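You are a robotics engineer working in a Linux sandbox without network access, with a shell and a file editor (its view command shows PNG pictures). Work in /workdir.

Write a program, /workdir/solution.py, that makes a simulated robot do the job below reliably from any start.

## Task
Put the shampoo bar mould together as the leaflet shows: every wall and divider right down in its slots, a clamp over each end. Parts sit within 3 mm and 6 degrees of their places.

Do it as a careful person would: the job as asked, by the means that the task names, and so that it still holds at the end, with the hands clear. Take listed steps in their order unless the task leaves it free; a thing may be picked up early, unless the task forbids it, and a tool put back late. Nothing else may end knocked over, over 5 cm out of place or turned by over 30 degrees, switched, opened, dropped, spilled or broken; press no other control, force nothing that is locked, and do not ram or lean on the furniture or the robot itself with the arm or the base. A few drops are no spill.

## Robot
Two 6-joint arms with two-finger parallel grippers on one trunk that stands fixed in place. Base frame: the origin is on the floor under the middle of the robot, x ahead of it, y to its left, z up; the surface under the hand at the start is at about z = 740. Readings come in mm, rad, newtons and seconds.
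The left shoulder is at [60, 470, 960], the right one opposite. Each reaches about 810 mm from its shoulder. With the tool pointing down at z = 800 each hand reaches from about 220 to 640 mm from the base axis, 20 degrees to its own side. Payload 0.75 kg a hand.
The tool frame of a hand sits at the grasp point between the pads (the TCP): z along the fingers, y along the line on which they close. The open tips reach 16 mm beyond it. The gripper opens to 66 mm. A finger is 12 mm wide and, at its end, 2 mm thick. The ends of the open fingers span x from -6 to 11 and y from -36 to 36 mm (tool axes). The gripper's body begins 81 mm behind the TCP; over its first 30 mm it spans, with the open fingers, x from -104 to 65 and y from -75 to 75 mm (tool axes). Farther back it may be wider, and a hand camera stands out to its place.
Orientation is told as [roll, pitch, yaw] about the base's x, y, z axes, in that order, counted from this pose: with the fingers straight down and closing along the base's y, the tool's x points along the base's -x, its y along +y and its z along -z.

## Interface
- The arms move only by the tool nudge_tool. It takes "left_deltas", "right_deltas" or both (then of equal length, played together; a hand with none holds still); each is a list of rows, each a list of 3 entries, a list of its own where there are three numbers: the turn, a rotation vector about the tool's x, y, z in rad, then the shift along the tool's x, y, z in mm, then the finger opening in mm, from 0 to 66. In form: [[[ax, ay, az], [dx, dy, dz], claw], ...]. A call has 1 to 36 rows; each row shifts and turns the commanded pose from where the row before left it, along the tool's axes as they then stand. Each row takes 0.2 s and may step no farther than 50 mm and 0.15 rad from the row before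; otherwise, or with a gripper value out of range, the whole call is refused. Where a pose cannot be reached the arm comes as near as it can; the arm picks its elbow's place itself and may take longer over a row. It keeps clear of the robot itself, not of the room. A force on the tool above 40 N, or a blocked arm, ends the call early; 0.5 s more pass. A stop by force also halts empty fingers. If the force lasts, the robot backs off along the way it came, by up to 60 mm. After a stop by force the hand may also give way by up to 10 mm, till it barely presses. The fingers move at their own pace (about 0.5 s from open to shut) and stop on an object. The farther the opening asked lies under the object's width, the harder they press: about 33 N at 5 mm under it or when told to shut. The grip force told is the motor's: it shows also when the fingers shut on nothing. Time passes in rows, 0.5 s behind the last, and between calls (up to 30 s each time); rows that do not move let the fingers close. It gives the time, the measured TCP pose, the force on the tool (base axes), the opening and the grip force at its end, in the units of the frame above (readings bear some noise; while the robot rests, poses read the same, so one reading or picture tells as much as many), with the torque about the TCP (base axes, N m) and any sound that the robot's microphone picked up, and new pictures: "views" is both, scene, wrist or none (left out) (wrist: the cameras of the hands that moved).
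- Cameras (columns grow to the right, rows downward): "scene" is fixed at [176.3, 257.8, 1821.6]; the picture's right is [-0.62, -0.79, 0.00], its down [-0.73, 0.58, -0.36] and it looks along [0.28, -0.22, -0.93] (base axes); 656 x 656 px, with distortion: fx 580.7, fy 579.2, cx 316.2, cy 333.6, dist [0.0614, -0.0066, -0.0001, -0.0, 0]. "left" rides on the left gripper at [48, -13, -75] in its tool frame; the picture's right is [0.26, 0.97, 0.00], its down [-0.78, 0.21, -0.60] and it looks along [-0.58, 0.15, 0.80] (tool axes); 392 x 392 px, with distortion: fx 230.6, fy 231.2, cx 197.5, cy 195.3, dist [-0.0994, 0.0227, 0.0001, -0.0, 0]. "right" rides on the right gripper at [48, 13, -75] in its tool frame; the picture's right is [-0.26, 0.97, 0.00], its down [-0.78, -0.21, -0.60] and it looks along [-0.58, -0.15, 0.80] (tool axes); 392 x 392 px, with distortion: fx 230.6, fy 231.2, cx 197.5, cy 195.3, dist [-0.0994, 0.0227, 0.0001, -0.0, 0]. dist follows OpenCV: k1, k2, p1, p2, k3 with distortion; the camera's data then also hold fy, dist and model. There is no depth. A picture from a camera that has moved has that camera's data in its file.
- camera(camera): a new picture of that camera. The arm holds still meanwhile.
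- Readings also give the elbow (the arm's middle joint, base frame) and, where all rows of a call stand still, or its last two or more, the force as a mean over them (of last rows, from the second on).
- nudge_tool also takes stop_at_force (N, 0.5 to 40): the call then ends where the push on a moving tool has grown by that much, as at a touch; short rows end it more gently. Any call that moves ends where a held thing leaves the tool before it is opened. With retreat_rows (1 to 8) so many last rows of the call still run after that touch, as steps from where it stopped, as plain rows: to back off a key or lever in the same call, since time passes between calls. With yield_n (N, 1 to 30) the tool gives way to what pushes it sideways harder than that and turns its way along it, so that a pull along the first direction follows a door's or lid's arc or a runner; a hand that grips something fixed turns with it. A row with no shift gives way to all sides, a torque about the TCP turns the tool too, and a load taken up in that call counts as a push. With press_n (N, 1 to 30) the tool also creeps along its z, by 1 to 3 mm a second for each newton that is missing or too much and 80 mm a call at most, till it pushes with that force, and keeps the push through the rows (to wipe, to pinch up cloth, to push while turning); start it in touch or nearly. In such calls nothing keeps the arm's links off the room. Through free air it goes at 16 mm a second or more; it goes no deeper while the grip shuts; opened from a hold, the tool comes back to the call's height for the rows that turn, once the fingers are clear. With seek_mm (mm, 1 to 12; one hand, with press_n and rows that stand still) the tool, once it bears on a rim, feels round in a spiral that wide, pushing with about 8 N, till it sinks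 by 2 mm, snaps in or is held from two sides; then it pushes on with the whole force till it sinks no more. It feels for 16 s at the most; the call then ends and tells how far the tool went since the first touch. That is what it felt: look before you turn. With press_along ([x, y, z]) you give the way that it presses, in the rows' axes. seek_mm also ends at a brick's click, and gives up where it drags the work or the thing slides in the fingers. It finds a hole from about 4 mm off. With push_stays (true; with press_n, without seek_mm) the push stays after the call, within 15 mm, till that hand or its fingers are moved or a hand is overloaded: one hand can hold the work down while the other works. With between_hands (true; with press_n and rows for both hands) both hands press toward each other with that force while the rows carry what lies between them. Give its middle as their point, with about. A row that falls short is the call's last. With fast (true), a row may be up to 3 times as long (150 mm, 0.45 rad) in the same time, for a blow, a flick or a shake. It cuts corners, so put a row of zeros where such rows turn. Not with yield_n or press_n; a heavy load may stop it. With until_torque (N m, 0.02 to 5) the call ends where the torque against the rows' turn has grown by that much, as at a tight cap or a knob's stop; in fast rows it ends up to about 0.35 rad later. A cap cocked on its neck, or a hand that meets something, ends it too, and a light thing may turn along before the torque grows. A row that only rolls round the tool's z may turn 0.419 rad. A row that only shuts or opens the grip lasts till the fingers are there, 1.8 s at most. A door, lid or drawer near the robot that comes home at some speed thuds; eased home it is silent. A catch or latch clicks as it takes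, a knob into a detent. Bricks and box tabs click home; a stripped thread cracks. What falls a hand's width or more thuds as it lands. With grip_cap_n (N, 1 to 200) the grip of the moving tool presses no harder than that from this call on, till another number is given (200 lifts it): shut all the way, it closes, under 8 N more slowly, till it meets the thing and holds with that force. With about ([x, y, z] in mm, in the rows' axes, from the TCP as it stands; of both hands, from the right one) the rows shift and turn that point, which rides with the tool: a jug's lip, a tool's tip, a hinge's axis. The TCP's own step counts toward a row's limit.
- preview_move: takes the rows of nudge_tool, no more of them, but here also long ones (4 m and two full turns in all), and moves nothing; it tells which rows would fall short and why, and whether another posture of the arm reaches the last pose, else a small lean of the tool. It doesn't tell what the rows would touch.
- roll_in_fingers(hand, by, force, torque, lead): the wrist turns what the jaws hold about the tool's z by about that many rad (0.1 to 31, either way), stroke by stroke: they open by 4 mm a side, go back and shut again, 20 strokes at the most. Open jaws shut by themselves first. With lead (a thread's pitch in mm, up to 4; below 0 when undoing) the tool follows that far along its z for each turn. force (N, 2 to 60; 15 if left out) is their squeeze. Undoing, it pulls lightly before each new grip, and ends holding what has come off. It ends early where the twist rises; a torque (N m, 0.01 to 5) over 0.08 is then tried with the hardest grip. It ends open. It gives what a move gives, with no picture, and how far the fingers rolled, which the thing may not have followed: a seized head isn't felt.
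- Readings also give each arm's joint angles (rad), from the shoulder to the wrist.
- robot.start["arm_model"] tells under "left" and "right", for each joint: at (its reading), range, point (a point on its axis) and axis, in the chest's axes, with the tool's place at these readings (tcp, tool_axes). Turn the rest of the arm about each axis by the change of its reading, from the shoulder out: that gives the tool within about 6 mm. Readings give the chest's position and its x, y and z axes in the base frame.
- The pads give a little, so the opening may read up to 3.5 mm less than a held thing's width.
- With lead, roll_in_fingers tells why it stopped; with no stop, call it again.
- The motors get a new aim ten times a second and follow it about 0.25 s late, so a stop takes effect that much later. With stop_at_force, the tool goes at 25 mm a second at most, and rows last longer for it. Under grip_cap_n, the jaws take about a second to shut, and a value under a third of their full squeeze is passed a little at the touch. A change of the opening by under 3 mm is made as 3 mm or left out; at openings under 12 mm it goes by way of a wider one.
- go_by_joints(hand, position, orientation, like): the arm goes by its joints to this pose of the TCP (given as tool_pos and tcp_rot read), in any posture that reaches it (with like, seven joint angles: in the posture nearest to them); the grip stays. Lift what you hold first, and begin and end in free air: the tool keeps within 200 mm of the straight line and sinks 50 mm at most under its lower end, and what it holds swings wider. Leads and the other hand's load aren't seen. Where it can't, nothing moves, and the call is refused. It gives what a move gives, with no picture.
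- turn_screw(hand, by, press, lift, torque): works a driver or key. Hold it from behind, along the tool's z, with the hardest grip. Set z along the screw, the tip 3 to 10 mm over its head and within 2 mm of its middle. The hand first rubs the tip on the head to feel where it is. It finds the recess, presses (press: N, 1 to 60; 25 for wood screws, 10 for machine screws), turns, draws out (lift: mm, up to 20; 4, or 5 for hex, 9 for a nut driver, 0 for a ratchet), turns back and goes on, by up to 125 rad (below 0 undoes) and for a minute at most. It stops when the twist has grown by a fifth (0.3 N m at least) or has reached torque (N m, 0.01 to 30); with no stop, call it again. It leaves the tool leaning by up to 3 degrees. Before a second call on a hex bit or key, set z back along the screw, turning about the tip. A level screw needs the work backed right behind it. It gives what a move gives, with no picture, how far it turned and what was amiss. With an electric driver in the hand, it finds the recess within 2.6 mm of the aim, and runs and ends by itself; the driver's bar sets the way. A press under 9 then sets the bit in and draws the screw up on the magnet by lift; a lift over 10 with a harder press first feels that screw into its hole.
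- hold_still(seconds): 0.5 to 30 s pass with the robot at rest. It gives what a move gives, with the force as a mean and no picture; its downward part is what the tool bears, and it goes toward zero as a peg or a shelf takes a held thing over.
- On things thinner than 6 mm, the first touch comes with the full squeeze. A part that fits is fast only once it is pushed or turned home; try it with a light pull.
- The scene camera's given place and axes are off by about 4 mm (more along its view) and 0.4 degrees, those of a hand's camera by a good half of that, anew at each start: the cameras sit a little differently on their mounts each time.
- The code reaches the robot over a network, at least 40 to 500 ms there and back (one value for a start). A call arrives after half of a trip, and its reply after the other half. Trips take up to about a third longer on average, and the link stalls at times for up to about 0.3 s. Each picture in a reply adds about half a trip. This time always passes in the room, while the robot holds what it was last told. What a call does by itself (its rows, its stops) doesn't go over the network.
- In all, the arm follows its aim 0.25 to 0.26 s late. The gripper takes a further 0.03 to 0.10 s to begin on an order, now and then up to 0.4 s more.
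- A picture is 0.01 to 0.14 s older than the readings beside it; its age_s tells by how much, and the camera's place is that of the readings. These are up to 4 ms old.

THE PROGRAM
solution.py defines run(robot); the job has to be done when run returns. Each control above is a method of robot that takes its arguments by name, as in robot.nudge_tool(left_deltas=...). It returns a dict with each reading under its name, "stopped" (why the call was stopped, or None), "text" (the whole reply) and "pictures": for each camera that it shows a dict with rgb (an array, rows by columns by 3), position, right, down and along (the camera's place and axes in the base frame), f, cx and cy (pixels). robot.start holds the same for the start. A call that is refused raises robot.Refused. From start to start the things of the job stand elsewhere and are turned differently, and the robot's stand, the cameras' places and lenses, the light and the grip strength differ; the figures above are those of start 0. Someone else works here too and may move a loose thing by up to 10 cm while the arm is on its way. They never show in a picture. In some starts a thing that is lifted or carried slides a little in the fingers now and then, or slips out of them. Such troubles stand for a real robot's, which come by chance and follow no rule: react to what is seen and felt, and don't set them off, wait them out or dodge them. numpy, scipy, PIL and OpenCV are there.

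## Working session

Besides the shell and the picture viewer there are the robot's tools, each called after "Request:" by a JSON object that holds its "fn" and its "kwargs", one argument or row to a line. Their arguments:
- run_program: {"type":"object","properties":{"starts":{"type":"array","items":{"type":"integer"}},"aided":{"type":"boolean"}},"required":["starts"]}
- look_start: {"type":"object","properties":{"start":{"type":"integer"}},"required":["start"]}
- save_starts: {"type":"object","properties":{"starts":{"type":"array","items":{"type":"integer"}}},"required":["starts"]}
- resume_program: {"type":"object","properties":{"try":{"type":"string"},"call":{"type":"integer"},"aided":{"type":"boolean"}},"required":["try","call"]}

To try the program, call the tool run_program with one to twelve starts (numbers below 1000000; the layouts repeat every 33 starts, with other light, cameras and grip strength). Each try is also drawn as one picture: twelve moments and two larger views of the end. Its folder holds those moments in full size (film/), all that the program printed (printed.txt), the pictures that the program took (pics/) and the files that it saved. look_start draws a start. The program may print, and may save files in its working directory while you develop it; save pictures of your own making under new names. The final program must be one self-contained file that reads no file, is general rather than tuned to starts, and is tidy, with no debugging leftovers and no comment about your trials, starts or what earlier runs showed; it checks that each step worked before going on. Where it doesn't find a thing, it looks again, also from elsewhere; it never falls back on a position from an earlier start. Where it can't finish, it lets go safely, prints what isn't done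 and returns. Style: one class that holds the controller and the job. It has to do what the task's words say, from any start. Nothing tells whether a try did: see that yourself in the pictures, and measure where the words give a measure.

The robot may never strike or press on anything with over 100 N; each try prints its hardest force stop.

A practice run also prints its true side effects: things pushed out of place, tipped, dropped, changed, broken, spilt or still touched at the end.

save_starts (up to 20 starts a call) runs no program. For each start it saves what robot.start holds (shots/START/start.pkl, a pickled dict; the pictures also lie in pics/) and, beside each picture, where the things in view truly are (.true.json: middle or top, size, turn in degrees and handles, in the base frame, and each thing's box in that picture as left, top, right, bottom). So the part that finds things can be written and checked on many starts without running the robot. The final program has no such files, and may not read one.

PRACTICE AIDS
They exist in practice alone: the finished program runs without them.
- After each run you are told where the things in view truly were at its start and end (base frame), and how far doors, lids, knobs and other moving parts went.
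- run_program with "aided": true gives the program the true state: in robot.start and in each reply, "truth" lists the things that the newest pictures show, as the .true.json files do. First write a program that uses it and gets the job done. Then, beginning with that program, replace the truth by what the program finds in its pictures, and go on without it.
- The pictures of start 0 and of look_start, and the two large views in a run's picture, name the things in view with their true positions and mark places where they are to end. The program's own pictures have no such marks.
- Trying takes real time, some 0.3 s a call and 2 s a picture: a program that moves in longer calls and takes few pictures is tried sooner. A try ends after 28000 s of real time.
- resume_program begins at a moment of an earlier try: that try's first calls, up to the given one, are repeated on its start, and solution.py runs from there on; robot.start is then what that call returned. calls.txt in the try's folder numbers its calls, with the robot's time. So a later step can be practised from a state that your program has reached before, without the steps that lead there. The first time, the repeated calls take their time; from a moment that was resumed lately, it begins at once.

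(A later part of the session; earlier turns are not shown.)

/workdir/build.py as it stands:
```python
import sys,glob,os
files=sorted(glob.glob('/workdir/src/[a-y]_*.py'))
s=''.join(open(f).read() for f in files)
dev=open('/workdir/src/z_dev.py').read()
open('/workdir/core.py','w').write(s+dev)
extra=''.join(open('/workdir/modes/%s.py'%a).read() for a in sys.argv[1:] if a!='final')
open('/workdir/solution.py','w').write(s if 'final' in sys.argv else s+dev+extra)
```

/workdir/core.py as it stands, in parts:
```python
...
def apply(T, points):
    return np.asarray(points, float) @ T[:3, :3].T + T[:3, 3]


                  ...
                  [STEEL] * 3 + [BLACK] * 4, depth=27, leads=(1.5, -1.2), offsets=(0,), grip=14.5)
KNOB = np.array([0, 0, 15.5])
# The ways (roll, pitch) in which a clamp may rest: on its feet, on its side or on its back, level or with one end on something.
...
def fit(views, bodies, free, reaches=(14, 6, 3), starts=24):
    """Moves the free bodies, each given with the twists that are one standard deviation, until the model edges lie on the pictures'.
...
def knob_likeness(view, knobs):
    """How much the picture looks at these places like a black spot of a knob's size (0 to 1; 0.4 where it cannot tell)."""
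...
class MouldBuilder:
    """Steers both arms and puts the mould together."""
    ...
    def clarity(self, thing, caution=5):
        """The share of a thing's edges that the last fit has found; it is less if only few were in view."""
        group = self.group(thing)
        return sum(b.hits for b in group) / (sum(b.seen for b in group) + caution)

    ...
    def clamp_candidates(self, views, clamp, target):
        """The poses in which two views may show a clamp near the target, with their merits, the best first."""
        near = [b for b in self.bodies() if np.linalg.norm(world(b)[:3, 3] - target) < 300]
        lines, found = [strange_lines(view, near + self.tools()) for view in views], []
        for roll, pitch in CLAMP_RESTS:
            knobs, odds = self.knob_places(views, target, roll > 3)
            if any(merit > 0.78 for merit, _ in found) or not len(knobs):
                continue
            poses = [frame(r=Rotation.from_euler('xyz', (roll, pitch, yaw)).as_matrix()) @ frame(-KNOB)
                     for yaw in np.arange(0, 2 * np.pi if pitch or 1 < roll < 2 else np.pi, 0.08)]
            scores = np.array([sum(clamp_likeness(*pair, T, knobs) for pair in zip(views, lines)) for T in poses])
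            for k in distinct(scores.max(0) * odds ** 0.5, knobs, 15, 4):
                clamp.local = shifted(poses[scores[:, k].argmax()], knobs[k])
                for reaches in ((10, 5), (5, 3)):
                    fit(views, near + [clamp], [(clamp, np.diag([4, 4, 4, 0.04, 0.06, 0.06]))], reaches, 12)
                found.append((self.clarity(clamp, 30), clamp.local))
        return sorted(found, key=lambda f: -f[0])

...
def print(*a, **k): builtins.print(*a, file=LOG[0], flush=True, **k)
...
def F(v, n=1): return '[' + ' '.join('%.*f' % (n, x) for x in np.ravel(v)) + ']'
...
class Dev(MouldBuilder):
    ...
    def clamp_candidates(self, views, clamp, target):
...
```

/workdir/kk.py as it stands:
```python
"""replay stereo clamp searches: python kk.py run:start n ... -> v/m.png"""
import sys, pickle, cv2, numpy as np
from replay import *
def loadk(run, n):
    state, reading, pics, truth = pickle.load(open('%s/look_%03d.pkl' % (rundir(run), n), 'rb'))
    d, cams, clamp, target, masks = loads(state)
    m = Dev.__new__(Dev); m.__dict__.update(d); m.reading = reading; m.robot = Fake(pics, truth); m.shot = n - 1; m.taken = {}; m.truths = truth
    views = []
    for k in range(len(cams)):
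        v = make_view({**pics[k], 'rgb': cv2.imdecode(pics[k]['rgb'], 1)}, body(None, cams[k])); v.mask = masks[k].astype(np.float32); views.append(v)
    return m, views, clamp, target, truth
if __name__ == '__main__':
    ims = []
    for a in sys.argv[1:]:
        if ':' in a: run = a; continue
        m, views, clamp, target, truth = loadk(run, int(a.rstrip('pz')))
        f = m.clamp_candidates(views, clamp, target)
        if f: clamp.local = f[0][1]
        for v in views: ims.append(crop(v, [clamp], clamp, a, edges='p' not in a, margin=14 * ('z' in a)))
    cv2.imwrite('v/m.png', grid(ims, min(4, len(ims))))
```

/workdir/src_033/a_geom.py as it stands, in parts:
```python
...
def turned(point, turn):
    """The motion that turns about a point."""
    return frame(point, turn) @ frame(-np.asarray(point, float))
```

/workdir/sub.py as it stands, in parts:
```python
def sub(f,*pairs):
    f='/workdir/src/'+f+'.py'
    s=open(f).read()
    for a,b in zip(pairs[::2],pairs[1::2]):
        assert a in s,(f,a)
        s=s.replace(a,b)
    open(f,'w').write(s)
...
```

```bash
cd /workdir && cat src/d_vis.py && cat src/z_dev.py | sed -n 1,151p
```

```text
# ---------------------------------------------------------------- seeing

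FINGER_OPENINGS = (4, 30, 66)
# The two fingers in the left hand's picture at those openings; the right hand's picture is its mirror image.
FINGER_OUTLINES = np.array([
    [[(-9, 400), (-9, 180), (50, 163), (198, 141), (196, 160), (144, 400)],
     [(207, 400), (201, 162), (208, 145), (330, 226), (400, 236), (400, 400)]],
    [[(-9, 400), (-9, 154), (25, 160), (166, 134), (166, 152), (74, 400)],
     [(250, 400), (229, 173), (238, 152), (360, 232), (400, 238), (400, 400)]],
    [[(-9, 400), (-9, 135), (10, 133), (122, 123), (122, 148), (10, 400)],
     [(304, 400), (266, 182), (277, 163), (380, 220), (400, 220), (400, 400)]]], float)
# The edges of the open fingers that bound them in that picture, from end to end in the tool's frame.
FINGER_EDGES = np.array([[(12.4, -49.1, -8.6), (8.3, -35.6, 16.1)], [(7.1, -33.5, 16.2), (-2.2, -33.4, 16.2)],
                         [(-2.2, -33.6, 16.3), (-5.9, -33.6, -26.3)], [(8.5, 33.9, 16.2), (12.2, 50.5, -8.4)],
                         [(-2.2, 32.9, 16.3), (6.7, 32.9, 16.3)], [(-8.5, 33.0, -16.7), (-2.2, 33.3, 16.2)]])
LINE_POINTS, LINE_POWER = 10, 0.6


def project(picture, X):
    xy = X[..., :2] / np.maximum(X[..., 2:], 1e-3)
    r2 = np.minimum((xy * xy).sum(-1, keepdims=True), 3.0)
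    k1, k2 = picture['dist'][:2]
    return xy * (1 + r2 * (k1 + r2 * k2)) * [picture['f'], picture['fy']] + [picture['cx'], picture['cy']]


def unproject(picture, uv):
    xy = seen = (uv - [picture['cx'], picture['cy']]) / [picture['f'], picture['fy']]
    k1, k2 = picture['dist'][:2]
    for _ in range(8):
        r2 = (xy * xy).sum(-1, keepdims=True)
        xy = seen / (1 + r2 * (k1 + r2 * k2))
    return np.concatenate([xy, np.ones_like(xy[..., :1])], -1)


def camera_pose(picture):
    U, _, V = np.linalg.svd(np.array([picture['right'], picture['down'], picture['along']], float).T)
    return frame(picture['position'], U @ V)


def make_view(picture, camera, hand=None, opening=0.0):
    """A picture with its camera's body and with a mask over the hand's own fingers."""
    mask = np.zeros(picture['rgb'].shape[:2], np.uint8)
    if hand:
        outlines = np.tensordot([np.interp(opening, FINGER_OPENINGS, e) for e in np.eye(3)], FINGER_OUTLINES, 1)
        if hand == 'right':
            outlines[..., 0] = 2 * picture['cx'] - outlines[..., 0]
        for outline in outlines:
            cv2.fillPoly(mask, [outline.round().astype(np.int32)], 1)
        mask = cv2.dilate(mask, np.ones((9, 9), np.uint8))
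    return NS(picture=picture, camera=camera, image=picture['rgb'].astype(np.float32), mask=mask.astype(np.float32))


def unmasked(view):
    return NS(**{**vars(view), 'mask': 0 * view.mask})


def sample(image, uv):
    grid = uv.reshape(len(uv), -1, 2).astype(np.float32)
    values = cv2.remap(image, grid[..., 0], grid[..., 1], cv2.INTER_LINEAR, borderMode=cv2.BORDER_REPLICATE)
    return values.reshape(uv.shape[:-1] + image.shape[2:])


def cast(origin, rays, bodies):
    """What each ray meets first: how far along it, the material, the face's normal and the body's index."""
    far = np.where(rays[:, 2] < -1e-6, (TABLE_Z - 6 - origin[2]) / np.minimum(rays[:, 2], -1e-6), 1e6)
    material, normal, owner = np.full(len(rays), TABLE), np.tile([0., 0, 1], (len(rays), 1)), np.full(len(rays), -1)
    for i, b in enumerate(bodies):
        T = world(b)
        boxes, d = b.shape.boxes - apply(inv(T), origin), rays @ T[:3, :3]
        rate = 1 / np.where(np.abs(d) < 1e-9, 1e-9, d)
        t1, t2 = boxes[:, 0].min(0) * rate, boxes[:, 1].max(0) * rate
        k = np.flatnonzero(np.maximum(np.minimum(t1, t2).max(1), 0) < np.maximum(t1, t2).min(1))
        t1, t2 = boxes[:, 0] * rate[k, None], boxes[:, 1] * rate[k, None]
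        entry = np.minimum(t1, t2)
        near = entry.max(2)
        near[(near > np.maximum(t1, t2).min(2)) | (near < 0)] = np.inf
        n = np.flatnonzero(near.min(1) < far[k])
        k, box = k[n], near[n].argmin(1)
        axis = entry[n, box].argmax(1)
        far[k], material[k], owner[k] = near[n, box], b.shape.materials[box], i
        normal[k] = -T[:3, :3].T[axis] * np.sign(d[k, axis])[:, None]
    return far, material, normal, owner


def visible_edges(view, bodies, spacing=3.0):
    """Points on the model edges that a view should show, with the change of colour to expect across each."""
    picture, camera = view.picture, world(view.camera)
    to_camera, eye = inv(camera), camera[:3, 3]
    X, along, owner, line = [], [], [], []
    for i, b in enumerate(bodies):
        T = world(b)
        P, A = apply(T, b.shape.points), b.shape.along @ T[:3, :3].T
        length = np.linalg.norm(pixels(view, P + A * b.shape.step) - pixels(view, P), axis=1)
        k = in_sight(view, P) & (np.arange(len(P)) * .618034 % 1 < length / spacing)
        X.append(P[k])
        along.append(A[k])
        owner.append(np.full(k.sum(), i))
        line.append(b.shape.line[k] + 1000 * i)
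    X, along, owner, line = np.vstack(X), np.vstack(along), np.concatenate(owner), np.concatenate(line)
    k = cast(eye, X - eye, bodies)[0] > 1 - 1.0 / np.linalg.norm(X - eye, axis=1)
    X, along, owner, line = X[k], along[k], owner[k], line[k]
    C = apply(to_camera, X)
    uv = project(picture, C)
    tangent = project(picture, apply(to_camera, X + .5 * along)) - uv
    across = tangent[:, ::-1] * [1, -1] / (np.linalg.norm(tangent, axis=1, keepdims=True) + 1e-9)
    rays1, rays2 = [unproject(picture, uv + s * across) @ camera[:3, :3].T for s in (-1.2, 1.2)]
    (far1, m1, n1, o1), (far2, m2, n2, o2) = cast(eye, rays1, bodies), cast(eye, rays2, bodies)
    alike = (m1 == m2) & (np.abs((n1 * n2).sum(1)) > .9)
    drop = ((rays1 * far1[:, None] - rays2 * far2[:, None]) * n1).sum(1) * alike
    k = (~alike | (np.abs(drop) > 2)) & (np.minimum(far1, far2) > .93 * C[:, 2]) & ((o1 == owner) | (o2 == owner))
    k &= np.minimum(m1, m2) < BLACK
    change = COLOURS[m2] - COLOURS[m1]
    change[:, 0] += .3 * (np.abs(n2[:, 2]) - np.abs(n1[:, 2]) - np.sign(drop))
    # The points of one line share their errors, so a long line counts for less than its length.
    weight = np.minimum(1, LINE_POINTS / np.bincount(line[k], minlength=1)[line[k]]) ** LINE_POWER
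    return NS(X=X[k], owner=owner[k], uv=uv[k], across=across[k], change=change[k], same=(m1 == m2)[k], weight=weight,
              shiny=((m1 == STEEL) | (m2 == STEEL))[k])


def log_colour(rgb):
    return np.log(rgb + 8) @ OPPONENT.T.astype(np.float32)


def true_mount(picture, mount, hand):
    """A camera's pose on its tool, put right by where the open fingers show, dark against what is behind them."""
    X = np.linspace(FINGER_EDGES[:, 0], FINGER_EDGES[:, 1], 11, axis=1)[:, 1:-1] * [1, SIDE[hand], 1]
    along = np.diff(project(picture, apply(inv(mount), X[:, ::8])), axis=1)[:, None]
    outward = SIDE[hand] * along[..., ::-1] * [1, -1] / np.linalg.norm(along, axis=-1, keepdims=True)
    light, best = cv2.GaussianBlur(log_colour(picture['rgb'].astype(np.float32))[..., 0], (0, 0), .8), np.zeros(3)
    for pitch in (.8, .15):
        shifts = best + pitch * (np.indices((19, 19, 19)).reshape(3, -1).T - 9)
        uv = project(picture, apply(inv(mount), X[:, :, None] - shifts))
        step = sample(light, np.vstack(uv + 1.2 * outward)) - sample(light, np.vstack(uv - 1.2 * outward))
        best = shifts[np.argmax(np.tanh(step / .6).mean(0) - 2e-4 * (shifts ** 2).sum(1))]
    return shifted(mount, best)


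def edge_score(edges, step):
    """How well changes of colour, some for each edge point, agree with what is expected there (0 to 1)."""
    expected = edges.change
    light, hue = step[..., 0], np.linalg.norm(expected[:, 1:], axis=1, keepdims=True)
    by_hue = np.einsum('nsk,nk->ns', step[..., 1:], expected[:, 1:]) / np.maximum(hue, .1)
    sure = np.clip(np.abs(expected[:, :1]) / .5, 0, 1) * np.where(edges.shiny, .3, 1)[:, None]
    by_light = np.abs(light) * np.where(light * expected[:, :1] > 0, 1, 1 - sure)
    neutral = np.exp(-(step[..., 1] / (.25 + .5 * np.abs(light))) ** 2) * np.where(edges.same, .6, 1)[:, None]
    return np.where(hue > .4, np.tanh(np.maximum(by_hue, 0) / .3), np.tanh(by_light / .25) * neutral)


def match_edges(view, edges, reach):
    """The likeliest picture edges within reach pixels across each model edge: their offsets and scores."""
    s = np.arange(-reach - 2, reach + 2.1, .5)
    tangent = edges.across[:, ::-1] * [1, -1]
    grid = (edges.uv[:, None, None] + s[:, None, None] * edges.across[:, None, None]
            + np.array([[-1.3], [0], [1.3]]) * tangent[:, None, None])
    rgb = sample(view.image, grid).mean(2)
    colour = log_colour(rgb)
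    score = edge_score(edges, (colour[:, 8:] - colour[:, :-8] + colour[:, 6:-2] - colour[:, 2:-6]) / 2)
    slope = np.linalg.norm(rgb[:, 5:-3] - rgb[:, 3:-5], axis=2)
    a, b, c = slope[:, :-2], slope[:, 1:-1], slope[:, 2:]
    peak = (b > a) & (b >= c) & (b > 4) & (sample(view.mask, grid[:, 5:-5, 1]) < .5)
    score = score[:, 1:-1] * peak
    offset = s[5:-5] + .25 * (a - c) / np.minimum(a - 2 * b + c, -1e-6) * peak
    best = np.argsort(-score, 1)[:, :3 + reach // 6]
    return np.take_along_axis(offset, best, 1), np.take_along_axis(score, best, 1)


def edge_rates(view, edges, bodies, movers):
    """How far each edge point moves in the picture for a small twist of each mover."""
    to_camera = inv(world(view.camera))
    G = np.stack([((project(view.picture, apply(to_camera, edges.X + .1 * d)) - edges.uv) * edges.across).sum(1) / .1
                  for d in np.eye(3)], 1)
    rates = []
    for mover in movers:
        T = world(mover)
        sign = np.array([rides_on(b, mover) for b in bodies], float)[edges.owner] - rides_on(view.camera, mover)
        rates.append(sign[:, None] * np.hstack([G @ T[:3, :3], np.cross(edges.X - T[:3, 3], G) @ T[:3, :3]]))
    return np.hstack(rates)


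def fit(views, bodies, free, reaches=(14, 6, 3), starts=24):
    """Moves the free bodies, each given with the twists that are one standard deviation, until the model edges lie on the pictures'.

    Each body is left with the number of its edge points that are in view (seen) and that were found (hits).
    """
    movers = [b for b, _ in free]
    sigma = block_diag(*[S[:, S.any(0)] for _, S in free])
    x, origins, rng = np.zeros(sigma.shape[1]), [b.local for b in movers], np.random.default_rng(0)
    for b in bodies:
        b.seen = b.hits = 0
    for reach in reaches:
        found = [(view, edges) for view in views for edges in [visible_edges(view, bodies)] if len(edges.X) > 2]
        if not found:
            return 0.0
        J = np.vstack([edge_rates(view, edges, bodies, movers) for view, edges in found]) @ sigma
        offset, score = map(np.vstack, zip(*[match_edges(view, edges, reach) for view, edges in found]))
        worth = np.concatenate([edges.weight for _, edges in found])
        d = np.vstack([np.zeros(len(x)), rng.normal(size=((starts - 1) * (reach > 4), len(x)))])
        d *= np.minimum(1, .5 * reach / (np.sqrt(((d @ J.T) ** 2).mean(1, keepdims=True)) + 1e-9))
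        for width in np.geomspace(max(.7, reach / 4), .7, 9):
            miss = offset - (d @ J.T)[..., None]
            w = score * np.exp(-.5 * (miss / width) ** 2)
            total = w.sum(2)
            weight = total / (total + .15) * score.max(1) * worth / max(width, .8) ** 2
            pull = (w * miss).sum(2) / (total + 1e-9) * weight
            H = (J.T * weight[:, None]) @ J + np.eye(len(x))
            d = d + np.linalg.solve(H, (pull @ J - x - d)[..., None])[..., 0]
        miss = offset - (d @ J.T)[..., None]
        merit = (score * np.exp(-.5 * miss ** 2)).max(2) @ worth - .5 * ((x + d) ** 2).sum(1)
        best = merit.argmax()
        x += d[best]
        for b, origin, step in zip(movers, origins, (sigma @ x).reshape(-1, 6)):
            b.local = origin @ twist(step)
    hit, owner = ((np.abs(miss[best]) < 1.3) & (score > .15)).any(1), np.concatenate([edges.owner for _, edges in found])
    for i, b in enumerate(bodies):
        b.seen, b.hits = int((owner == i).sum()), int(hit[owner == i].sum())
    return merit[best]


def refit(views, bodies, b, S):
    """Fits one body anew from starts all round its pose, since other edges of it may show from there."""
    start, steps, fits = b.local, 2 * S.T[S.any(0)], []
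    for step in np.vstack([np.zeros(6), steps, -steps]):
        b.local = start @ twist(step)
        fits.append((fit(views, bodies, [(b, S)], (10, 4, 3), 12), b.local))
    b.local = max(fits, key=lambda f: f[0])[1]


def pixels(view, X):
    return project(view.picture, apply(inv(world(view.camera)), X))


def pixel_size(view, point):
    return np.linalg.norm(point - world(view.camera)[:3, 3], axis=-1) / view.picture['f']


def raster(zone, pitch, z):
    """Places all over a zone (x0, x1, y0, y1)."""
    return np.mgrid[zone[0]:zone[1]:pitch, zone[2]:zone[3]:pitch, z:z + 1].reshape(3, -1).T.astype(float)


def in_sight(view, X):
    C = apply(inv(world(view.camera)), X)
    uv, size = project(view.picture, C), np.array(view.mask.shape[::-1])
    seen = (C[:, 2] > 15) & (np.hypot(C[:, 0], C[:, 1]) < 1.6 * C[:, 2]) & (uv > 4).all(1) & (uv < size - 5).all(1)
    seen[seen] = view.mask[tuple(uv[seen].round().astype(int).T[::-1])] == 0
    return seen


def knob_likeness(view, knobs):
    """How much the picture looks at these places like a black spot of a knob's size (0 to 1; 0.4 where it cannot tell)."""
    radius, seen = 7 / pixel_size(view, knobs.mean(0)), in_sight(view, knobs)
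    colour = cv2.GaussianBlur(log_colour(view.image), (0, 0), .35 * radius)
    light = colour[..., 0]
    colour -= np.median(colour[light >= np.percentile(light[view.mask == 0], 70)], 0)
    ring = [np.roll(light, np.round(1.9 * radius * np.array([np.cos(a), np.sin(a)])).astype(int), (0, 1))
            for a in np.arange(10) * np.pi / 5]
    contrast = np.tanh(np.maximum(ring - light, 0) / .4).mean(0)
    spots = contrast * np.clip(-light / .6 - .5, 0, 1) * np.clip(1.6 - 3 * np.linalg.norm(colour[..., 1:], axis=2), 0, 1)
    return np.where(seen, spots[tuple((pixels(view, knobs).T[::-1] * seen).round().astype(int))], .4)


def distinct(scores, places, apart, count):
    """The indices of the best places that lie well apart."""
    scores, best = scores.copy(), []
    while len(best) < count and scores.max() > 0:
        best.append(scores.argmax())
        scores[np.linalg.norm(places - places[best[-1]], axis=1) < apart] = 0
    return best


def search(view, group, poses, places, pitch):
    """Tries each pose of a group's first body at each of the places; gives the best score and pose for each place."""
    scores, middle = np.zeros((len(poses), len(places))), places.mean(0)
    blur = .4 * pitch / pixel_size(view, middle)
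    colour = cv2.GaussianBlur(log_colour(view.image), (0, 0), blur)
    clear = cv2.copyMakeBorder(1 - view.mask[1:-1, 1:-1], 1, 1, 1, 1, cv2.BORDER_CONSTANT, value=0)
    for k, T in enumerate(poses):
        group[0].local = shifted(T, middle)
        edges = visible_edges(unmasked(view), group, 2 + 5 * blur)
        if len(edges.X) > 7:
            uv, across = pixels(view, edges.X[:, None] + places - middle), (.7 + blur) * edges.across[:, None]
            score = edge_score(edges, sample(colour, uv + across) - sample(colour, uv - across)) * sample(clear, uv)
            scores[k] = edges.weight @ score / edges.weight.sum()
    return scores.max(0), [poses[k] for k in scores.argmax(0)]


def strange_lines(view, known):
    """The direction of the lines in a picture that no known body explains, as vectors of twice their normal's angle."""
    down, right = np.gradient(cv2.GaussianBlur(log_colour(view.image), (0, 0), .7), axis=(0, 1))
    lines = np.dstack([(right ** 2 - down ** 2).sum(2), 2 * (right * down).sum(2)])
    lines /= (right ** 2 + down ** 2).sum(2, keepdims=True) + 1.6e-3
    lines *= cv2.copyMakeBorder(1 - view.mask[1:-1, 1:-1], 1, 1, 1, 1, cv2.BORDER_CONSTANT, value=0)[..., None]
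    for point in visible_edges(view, known, 1).uv.round().astype(int).tolist():
        cv2.circle(lines, point, 2, (0, 0), -1)
    return cv2.GaussianBlur(lines, (0, 0), 1.5)


def clamp_likeness(view, lines, T, places):
    """How well the steel edges of a clamp, in the pose T shifted to each of the places, lie on lines of a picture."""
    steel = np.flatnonzero(CLAMP.shape.points[:, 2] < 7)[::9]
    X = apply(T, CLAMP.shape.points[steel])[:, None] + places
    uv = pixels(view, X)
    x, y = np.moveaxis(pixels(view, X + CLAMP.shape.along[steel, None] @ T[:3, :3].T) - uv, 2, 0)
    return ((sample(lines, uv) * np.dstack([y * y - x * x, -2 * x * y])).sum(2) / (x * x + y * y + .01)).mean(0)

# ======== dev only
import time, pickle, traceback, builtins
LOG = [None]
def print(*a, **k): builtins.print(*a, file=LOG[0], flush=True, **k)
np.set_printoptions(precision=1, suppress=True, linewidth=200)
def F(v, n=1): return '[' + ' '.join('%.*f' % (n, x) for x in np.ravel(v)) + ']'
NAMES = {id(SIDE_WALL): 'side', id(END_WALL): 'end', id(LONG_DIVIDER): 'long', id(SHORT_DIVIDER): 'short', id(CLAMP): 'clamp'}
def name_of(b):
    return NAMES[id(b.kind)] if hasattr(b, 'kind') else 'base' if b.shape is BASE else 'board' if b.shape is PARTS_BOARD else 'tool'
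def draw(view, bodies, text='', sc=1.5):
    im = cv2.resize(view.picture['rgb'][..., ::-1], None, fx=sc, fy=sc, interpolation=cv2.INTER_CUBIC)
    e = visible_edges(view, bodies)
    if len(e.X) > 2:
        o, s = match_edges(view, e, 3)
        for u, h in zip((e.uv + .5) * sc - .5, ((np.abs(o) < 1.3) & (s > .15)).any(1)):
            im[int(round(u[1])), int(round(u[0]))] = (0, 255, 0) if h else (0, 0, 255)
    cv2.putText(im, text, (4, 14), 0, 0.45, (0, 255, 255), 1)
    return im

TRUE_NAMES = dict(side='mould side', end='mould end', long='long divider', short='short divider', clamp='mould clamp')
import io
def shared():
    d = dict(BASE=BASE, PARTS_BOARD=PARTS_BOARD)
    for n in ('SIDE_WALL', 'END_WALL', 'LONG_DIVIDER', 'SHORT_DIVIDER', 'CLAMP'):
        d[n] = globals()[n]; d[n + '.shape'] = globals()[n].shape
    return d
def dumps(x):
    ids = {id(v): n for n, v in shared().items()}
    f = io.BytesIO(); p = pickle.Pickler(f); p.persistent_id = lambda o: ids.get(id(o))
    p.dump(x); return f.getvalue()
def loads(b):
    p = pickle.Unpickler(io.BytesIO(b)); p.persistent_load = lambda n: shared()[n]
    return p.load()

class Dev(MouldBuilder):
    shot = 0
    taken = {}
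    truths = []
    def send(self, hand, commands):
        ok = super().send(hand, commands)
        if not ok: print('  !! stop', hand, F(self.pose(hand)[:3, 3], 0), 't', self.reading['time_s'], str(self.reading['stopped']).split('(the read')[0][-50:], [l[-75:] for l in self.reading['text'].split('\n') if 'reach' in l])
        if 'thud' in self.reading['text']: print('  !! thud', self.reading['time_s'])
        return ok
    def picture(self, name):
        view = super().picture(name)
        self.taken[name] = view.picture
        self.truths = self.truths + list(self.reading.get('truth') or [])
        return view
    def true_miss(self, focus):
        """estimated minus true place of the focus, relative to what it is measured against, in the focus's axes"""
        def find(b, names):
            c = [t for t in self.truths if t['name'] == names]
            return min(c, key=lambda t: np.linalg.norm(np.array(t['centre']) - world(b)[:3, 3]), default=None)
        if not hasattr(focus, 'kind'):
            t = find(focus, 'mould base' if focus is self.base else 'parts board')
            return '' if t is None else 'abs ' + F(world(focus)[:2, 3] - t['centre'][:2]) + ' yaw %.0f true %.0f' % (np.degrees(yaw_of(world(focus))), t['yaw'])
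        t = find(focus, TRUE_NAMES[name_of(focus)])
        if t is None: return ''
        d = world(focus)[:3, 3] - t['centre']
        if any(focus.parent is x for x in self.tools()) or focus.parent is self.base:
            tb = find(self.base, 'mould base')
            if tb is not None:
                return 'rel ' + F(world(focus)[:3, :3].T @ (d - (world(self.base)[:3, 3] + (0, 0, 12) - tb['centre'])))
        return 'abs ' + F(d) + ' dyaw %.0f tilt %.0f' % (np.degrees(wrap(yaw_of(world(focus)) - np.radians(t['yaw']), np.pi)), t.get('tilt', 0))
    def snapshot(self, *args):
        self.shot += 1
        return dumps(({n: v for n, v in self.__dict__.items() if n not in ('robot', 'taken', 'reading', 'truths')}, *args))
    def save(self, state, taken):
        if type(self.robot).__name__ != 'Fake':
            pickle.dump((state, {n: v for n, v in self.reading.items() if n != 'pictures'}, {n: {**p, 'rgb': cv2.imencode('.png', p['rgb'])[1]} for n, p in taken.items()}, self.truths), open('look_%03d.pkl' % self.shot, 'wb'))
    def look(self, hands, *things, **k):
        t = time.process_time()
        before = {h: self.pose(h) for h in hands}
        state = self.snapshot(hands, things)
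        self.taken, self.truths, self.views = {}, [], []
        for b in self.bodies(): b.seen = b.hits = 0
        result = super().look(hands, *things, **k)
        self.save(state, self.taken)
        print('    L%d%s %s %.2f %s' % (self.shot, '' if result else ' FAIL', name_of(things[0]), result, self.true_miss(things[0])), '#',
              ' '.join('%s%s %d/%d' % ('*' * (b is things[0]), name_of(b), b.hits, b.seen) for b in self.bodies() if b.seen), '%.1fs' % (time.process_time() - t),
              *['%s jump %s %s q %s' % (h, F((self.pose(h) - before[h])[:3, 3]), F(np.degrees(rotvec(self.pose(h)[:3, :3] @ before[h][:3, :3].T))), F(inverse(h, self.read_pose(h)), 2)) for h in hands])
        return result
    def candidates(self, view, thing):
        name = [n for n, p in self.taken.items() if p is view.picture] or ['scene']
        self.save(self.snapshot(name, [thing]), {name[0]: view.picture})
        found = super().candidates(view, thing)
        before = thing.local
        if found: thing.local = found[0][1]
        print('    C%d %s %s %s %s' % (self.shot, name[0], name_of(thing), F([f[0] for f in found[:1] + [g for g in found if pose_distance(g[1], found[0][1]) > 25][:1]], 2), self.true_miss(thing)))
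        thing.local = before
        return found
    def clamp_candidates(self, views, clamp, target):
        t = time.process_time()
        state = self.snapshot([world(v.camera) for v in views], clamp, target, [v.mask.astype(np.uint8) for v in views])
        self.save(state, {k: v.picture for k, v in enumerate(views)})
        found = super().clamp_candidates(views, clamp, target)
        before = clamp.local
        if found: clamp.local = found[0][1]
        print('    K%d at %s %s %s up %s %.0fs' % (self.shot, F(target[:2], 0), F([f[0] for f in found[:1] + [g for g in found if pose_distance(g[1], found[0][1]) > 25 and pose_distance(g[1] @ flat(0, 0, 0, np.pi), found[0][1]) > 25][:1]], 2), self.true_miss(clamp), F(clamp.local[2, :3], 2), time.process_time() - t))
        clamp.local = before
        return found
    def centre(self, hand, clamp, plan):
        n = self.shot
        super().centre(hand, clamp, plan)
        self.note('centre%d' % (self.shot - n), hand, clamp, plan)
    def note(self, tag, hand, part, plan):
        d = self.misses(part, plan.seat)[::-int(plan.near_end)] * [plan.near_end, 1, 1]
        print('  %-8s near %s far %s F %s' % (tag, F(d[0]), F(d[1]), F(self.reading[hand + '_contact_force'], 0)), '# slip', F(untwist(plan.grip @ part.local) * [1, 1, 1, 57, 57, 57]))
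    def enter(self, hand, part, plan, dither):
        n = self.shot
        ok = super().enter(hand, part, plan, dither)
        self.note('%s%d %s' % ('in' if ok else '!! NOT IN', self.shot - n - 1, name_of(part)), hand, part, plan)
        return ok
    def lower(self, hand, part, plan):
        t = self.reading['time_s']
        ok = super().lower(hand, part, plan)
        self.note('%sdown %.0fs' % ('' if ok else '!! NOT ', self.reading['time_s'] - t), hand, part, plan)
        return ok
    def sits_well(self, part, seat):
        ok = super().sits_well(part, seat)
        if self.shot != getattr(self, 'sat', 0): print('  sits' if ok else '  !! sits not', F(self.misses(part, seat)))
        self.sat = self.shot
        return ok
    def pick(self, hand, part, seats):
        print('== pick', hand, name_of(part), F(world(part)[:3, 3], 0), 't', self.reading['time_s'])
        super().pick(hand, part, seats)
        plan = self.arms[hand].plan
        print('  plan cost %.2f tilt %.0f lean %.0f tips %s w %.1f # q %s' % (plan.cost, np.degrees(plan.tilt), np.degrees(np.arcsin(plan.grip[2, 0])), F(apply(plan.grip, (0, 0, 16)), 0), self.reading[hand + '_width'], F(self.joints(hand, world(self.base) @ plan.seat @ plan.grip), 2)))
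    def pull(self, hand, thing, grip, width, route):
        print('== pull', hand, name_of(thing), F(world(thing)[:2, 3]), '%.0f' % np.degrees(yaw_of(world(thing))), '->', F(route[-1][:2, 3]), '%.0f' % np.degrees(yaw_of(route[-1])), 'room', F([self.room_round(thing, T) for T in route], 0))
        super().pull(hand, thing, grip, width, route)
        print('   now', F(world(thing)[:2, 3]), '%.0f' % np.degrees(yaw_of(world(thing))))
    def stand_up(self, hand, clamp):
        print('== stand up', hand)
        super().stand_up(hand, clamp)
    def persist(self, step, *a):
        def logged(*a):
            try:
                return step(*a)
            except Exception as e:
                print('  !! SETBACK', str(e), 't', self.reading['time_s'], 'L', self.shot, *['%s w %.1f z %.0f' % (h[0], self.reading[h + '_width'], self.pose(h)[2, 3]) for h in HANDS])
                if not isinstance(e, RuntimeError): print(traceback.format_exc())
                raise
        return super().persist(logged, *a)

def run(robot):
    LOG[0] = open('log.txt', 'w')
    m = Dev(robot)
    m.build()
    print('== end t', m.reading['time_s'], 'fitted', sum(map(m.fitted, m.parts)))
```

```bash
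cd /workdir && python build.py && cat > t36.py <<'EOF'
from kk import *
for a in sys.argv[1:]:
    run,ns=a.rsplit(':',1)
    for n in map(int,ns.split(',')):
        m, views, clamp, target, truth = loadk(run,n)
        f=MouldBuilder.clamp_candidates(m,views,clamp,target)
        tr=[t for t in truth if t['name']=='mould clamp']
        t=min(tr,key=lambda t:np.linalg.norm(np.array(t['centre'])-f[0][1][:3,3])) if tr else None
        print(run,n,'true',t and (t['centre'],t.get('tilt'),t['yaw']))
        for merit,T in f[:5]:
            print('   %.2f'%merit,F(T[:3,3]),'up',F(T[2,:3],2),'knob',F([knob_likeness(v,apply(T,KNOB)[None]) for v in views],2),'bar',F([knob_likeness(v,apply(T,(0,0,-4))[None]) for v in views],2))
EOF
time python t36.py 35:162:9 35:163:9,103 35:157:93 34:174:103,106 34:146:111
```

```text
35:162 9 true ([426.0, -379.0, 772.0], 9, -34.0)
   0.75 [424.0 -375.2 782.1] up [0.09 0.01 -1.00] knob [0.37 0.34] bar [0.40 0.46]
   0.74 [423.2 -374.9 782.8] up [-0.14 0.02 -0.99] knob [0.37 0.30] bar [0.37 0.45]
   0.74 [424.4 -375.8 783.2] up [-0.16 0.01 -0.99] knob [0.39 0.37] bar [0.38 0.43]
   0.73 [431.5 -380.3 783.8] up [-0.13 -0.02 -0.99] knob [0.02 0.32] bar [0.00 0.00]
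   0.64 [418.7 -388.6 759.3] up [-0.44 -0.01 0.90] knob [0.53 0.31] bar [0.23 0.23]
35:163 9 true ([432.0, -335.0, 772.0], 9, 148.0)
   0.77 [431.2 -342.3 784.2] up [-0.15 -0.00 -0.99] knob [0.41 0.35] bar [0.41 0.35]
   0.77 [431.1 -342.4 784.3] up [-0.14 0.02 -0.99] knob [0.41 0.35] bar [0.41 0.34]
   0.69 [443.1 -350.7 787.1] up [-0.14 0.05 -0.99] knob [0.00 0.00] bar [0.00 0.00]
   0.66 [424.1 -405.9 759.6] up [-0.20 -0.16 -0.97] knob [0.05 0.06] bar [0.03 0.01]
   0.63 [482.1 -369.7 771.4] up [-0.26 -0.09 -0.96] knob [0.00 0.00] bar [0.00 0.00]
35:163 103 true ([388.0, -351.0, 767.0], 162, 149.0)
   0.74 [384.0 -356.4 779.4] up [-0.25 -0.07 -0.96] knob [0.00 0.00] bar [0.00 0.00]
   0.62 [381.2 -360.2 765.0] up [-0.01 0.09 -1.00] knob [0.73 0.09] bar [0.14 0.00]
   0.59 [390.9 -358.4 776.5] up [0.01 -0.08 -1.00] knob [0.00 0.00] bar [0.00 0.00]
   0.56 [395.6 -370.9 756.9] up [-0.64 0.18 0.75] knob [0.71 0.73] bar [0.51 0.33]
   0.56 [406.0 -368.7 783.8] up [-0.02 -0.06 -1.00] knob [0.00 0.00] bar [0.00 0.00]
35:157 93 true ([417.0, -349.0, 773.0], 9, -8.0)
   0.73 [417.1 -340.1 786.1] up [-0.11 0.01 -0.99] knob [0.00 0.00] bar [0.00 0.02]
   0.66 [403.5 -338.3 784.7] up [-0.14 0.01 -0.99] knob [0.00 0.00] bar [0.00 0.00]
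   0.60 [421.8 -270.6 763.6] up [0.02 0.15 -0.99] knob [0.02 0.02] bar [0.01 0.01]
   0.58 [428.9 -356.0 772.7] up [-0.05 0.05 1.00] knob [0.85 0.75] bar [0.51 0.67]
   0.57 [429.5 -356.1 778.6] up [-0.18 0.10 0.98] knob [0.80 0.74] bar [0.74 0.74]
34:174 103 true ([219.0, 118.0, 763.0], 163, -120.0)
   0.83 [229.9 118.5 762.0] up [0.04 0.19 -0.98] knob [0.00 0.00] bar [0.00 0.00]
   0.71 [238.1 132.0 763.7] up [0.09 0.17 -0.98] knob [0.00 0.00] bar [0.00 0.00]
   0.66 [218.9 100.5 762.3] up [-0.02 0.14 -0.99] knob [0.00 0.03] bar [0.00 0.02]
   0.60 [211.6 111.0 746.7] up [-0.23 0.10 0.97] knob [0.76 0.66] bar [0.50 0.48]
   0.57 [207.2 80.1 760.2] up [0.04 0.03 -1.00] knob [0.04 0.05] bar [0.05 0.09]
34:174 106 true ([219.0, 118.0, 763.0], 163, -120.0)
   0.84 [230.5 118.1 762.0] up [0.05 0.11 -0.99] knob [0.00 0.00] bar [0.00 0.00]
   0.68 [239.5 132.5 762.3] up [0.07 0.10 -0.99] knob [0.00 0.00] bar [0.00 0.00]
   0.65 [219.6 100.1 760.4] up [0.05 0.09 -0.99] knob [0.00 0.00] bar [0.00 0.00]
   0.59 [245.7 142.5 763.3] up [0.07 0.08 -0.99] knob [0.00 0.00] bar [0.00 0.00]
   0.58 [194.8 83.8 739.3] up [-0.24 0.01 0.97] knob [0.79 0.25] bar [0.60 0.63]
34:146 111 true ([252.0, 128.0, 763.0], 157, -106.0)
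   0.73 [238.8 124.8 762.5] up [-0.06 -0.03 -1.00] knob [0.00 0.00] bar [0.00 0.00]
   0.70 [238.4 123.6 763.3] up [0.01 0.01 -1.00] knob [0.00 0.00] bar [0.00 0.00]
   0.69 [243.0 144.6 763.8] up [0.02 0.05 -1.00] knob [0.00 0.00] bar [0.00 0.00]
   0.65 [232.3 102.1 764.6] up [-0.10 0.06 -0.99] knob [0.00 0.00] bar [0.00 0.00]
   0.61 [241.8 141.2 770.4] up [-0.29 -0.03 -0.96] knob [0.00 0.00] bar [0.00 0.00]
real	3m40.473s
user	3m13.407s
sys	0m30.210s
```

```bash
cd /workdir && cat sub.py && grep -n "def turned" -A4 src/a_geom.py && cat > p20.py <<'EOF'
from sub import *
sub('f_find', """                for reaches in ((10, 5), (5, 3)):
                    fit(views, near + [clamp], [(clamp, np.diag([4, 4, 4, 0.04, 0.06, 0.06]))], reaches, 12)
                found.append((self.clarity(clamp, 30), clamp.local))
""", """                # A bar looks much the same from either side, so what seems to be on its back is also tried on its feet.
                for _ in range(1 + (roll > 3)):
                    for reaches in ((10, 5), (5, 3)):
                        fit(views, near + [clamp], [(clamp, np.diag([4, 4, 4, 0.04, 0.06, 0.06]))], reaches, 12)
                    found.append((self.clarity(clamp, 30), clamp.local))
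                    clamp.local = clamp.local @ turned(BAR, (np.pi, 0, 0))
""")
sub('c_parts', "KNOB = np.array([0, 0, 15.5])", "KNOB, BAR = np.array([0, 0, 15.5]), np.array([0, 0, 5.3])")
EOF
cp -r src src_035 && python p20.py && python build.py && (python t36.py 35:162:9 35:163:9,103 > o0.txt & python t36.py 35:157:93 34:174:103 34:146:111 > o1.txt; wait; cat o0.txt o1.txt)
```

```text
def sub(f,*pairs):
    f='/workdir/src/'+f+'.py'
    s=open(f).read()
    for a,b in zip(pairs[::2],pairs[1::2]):
        assert a in s,(f,a)
        s=s.replace(a,b)
    open(f,'w').write(s)
def cut(f,a,b,new):
    f='/workdir/src/'+f+'.py'
    s=open(f).read(); i=s.index(a); j=s.index(b,i+1) if b else len(s)
    open(f,'w').write(s[:i]+new+s[j:])
69:def turned(point, turn):
70-    """The motion that turns about a point."""
71-    return frame(point, turn) @ frame(-np.asarray(point, float))
72-
35:162 9 true ([426.0, -379.0, 772.0], 9, -34.0)
   0.86 [423.4 -374.5 773.0] up [-0.16 -0.09 0.98] knob [0.27 0.45] bar [0.33 0.27]
   0.74 [423.2 -374.9 782.8] up [-0.14 0.02 -0.99] knob [0.37 0.30] bar [0.37 0.45]
   0.73 [431.5 -380.3 783.8] up [-0.13 -0.02 -0.99] knob [0.02 0.32] bar [0.00 0.00]
   0.68 [433.7 -381.9 774.1] up [-0.14 -0.01 0.99] knob [0.00 0.00] bar [0.00 0.13]
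   0.67 [412.0 -366.9 769.9] up [-0.13 -0.05 0.99] knob [0.00 0.00] bar [0.00 0.00]
35:163 9 true ([432.0, -335.0, 772.0], 9, 148.0)
   0.82 [431.3 -341.4 772.3] up [-0.15 -0.08 0.99] knob [0.30 0.31] bar [0.41 0.31]
   0.77 [431.1 -342.4 784.3] up [-0.14 0.02 -0.99] knob [0.41 0.35] bar [0.41 0.34]
   0.69 [443.1 -350.7 787.1] up [-0.14 0.05 -0.99] knob [0.00 0.00] bar [0.00 0.00]
   0.66 [443.7 -350.1 776.3] up [-0.14 -0.09 0.99] knob [0.00 0.00] bar [0.00 0.00]
   0.66 [419.7 -333.9 771.9] up [-0.14 -0.11 0.98] knob [0.00 0.01] bar [0.00 0.00]
35:163 103 true ([388.0, -351.0, 767.0], 162, 149.0)
   0.74 [384.0 -356.4 779.4] up [-0.25 -0.07 -0.96] knob [0.00 0.00] bar [0.00 0.00]
   0.66 [391.5 -363.1 774.2] up [-0.35 0.08 0.93] knob [0.00 0.00] bar [0.00 0.00]
   0.63 [392.9 -363.6 773.9] up [-0.25 0.10 0.96] knob [0.00 0.00] bar [0.00 0.00]
   0.62 [381.2 -360.2 765.0] up [-0.01 0.09 -1.00] knob [0.73 0.09] bar [0.14 0.00]
   0.59 [390.9 -358.4 776.5] up [0.01 -0.08 -1.00] knob [0.00 0.00] bar [0.00 0.00]
35:157 93 true ([417.0, -349.0, 773.0], 9, -8.0)
   0.84 [430.0 -341.5 775.8] up [0.14 -0.01 0.99] knob [0.34 0.40] bar [0.49 0.33]
   0.73 [417.1 -340.1 786.1] up [-0.11 0.01 -0.99] knob [0.00 0.00] bar [0.00 0.02]
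   0.66 [403.5 -338.3 784.7] up [-0.14 0.01 -0.99] knob [0.00 0.00] bar [0.00 0.00]
   0.66 [416.3 -339.9 775.0] up [-0.15 0.02 0.99] knob [0.00 0.01] bar [0.00 0.00]
   0.63 [408.1 -338.8 773.8] up [-0.13 0.02 0.99] knob [0.00 0.00] bar [0.00 0.00]
34:174 103 true ([219.0, 118.0, 763.0], 163, -120.0)
   0.83 [229.9 118.5 762.0] up [0.04 0.19 -0.98] knob [0.00 0.00] bar [0.00 0.00]
   0.71 [238.1 132.0 763.7] up [0.09 0.17 -0.98] knob [0.00 0.00] bar [0.00 0.00]
   0.70 [233.0 119.7 752.5] up [0.08 -0.19 0.98] knob [0.00 0.00] bar [0.00 0.00]
   0.66 [220.4 100.6 752.1] up [0.02 -0.11 0.99] knob [0.00 0.02] bar [0.00 0.03]
   0.66 [218.9 100.5 762.3] up [-0.02 0.14 -0.99] knob [0.00 0.03] bar [0.00 0.02]
34:146 111 true ([252.0, 128.0, 763.0], 157, -106.0)
   0.73 [238.8 124.8 762.5] up [-0.06 -0.03 -1.00] knob [0.00 0.00] bar [0.00 0.00]
   0.70 [238.4 123.6 763.3] up [0.01 0.01 -1.00] knob [0.00 0.00] bar [0.00 0.00]
   0.69 [243.0 144.6 763.8] up [0.02 0.05 -1.00] knob [0.00 0.00] bar [0.00 0.00]
   0.68 [238.1 123.1 750.2] up [-0.11 0.06 0.99] knob [0.00 0.00] bar [0.00 0.00]
   0.65 [239.0 126.3 755.9] up [0.00 0.06 1.00] knob [0.00 0.00] bar [0.00 0.00]
```

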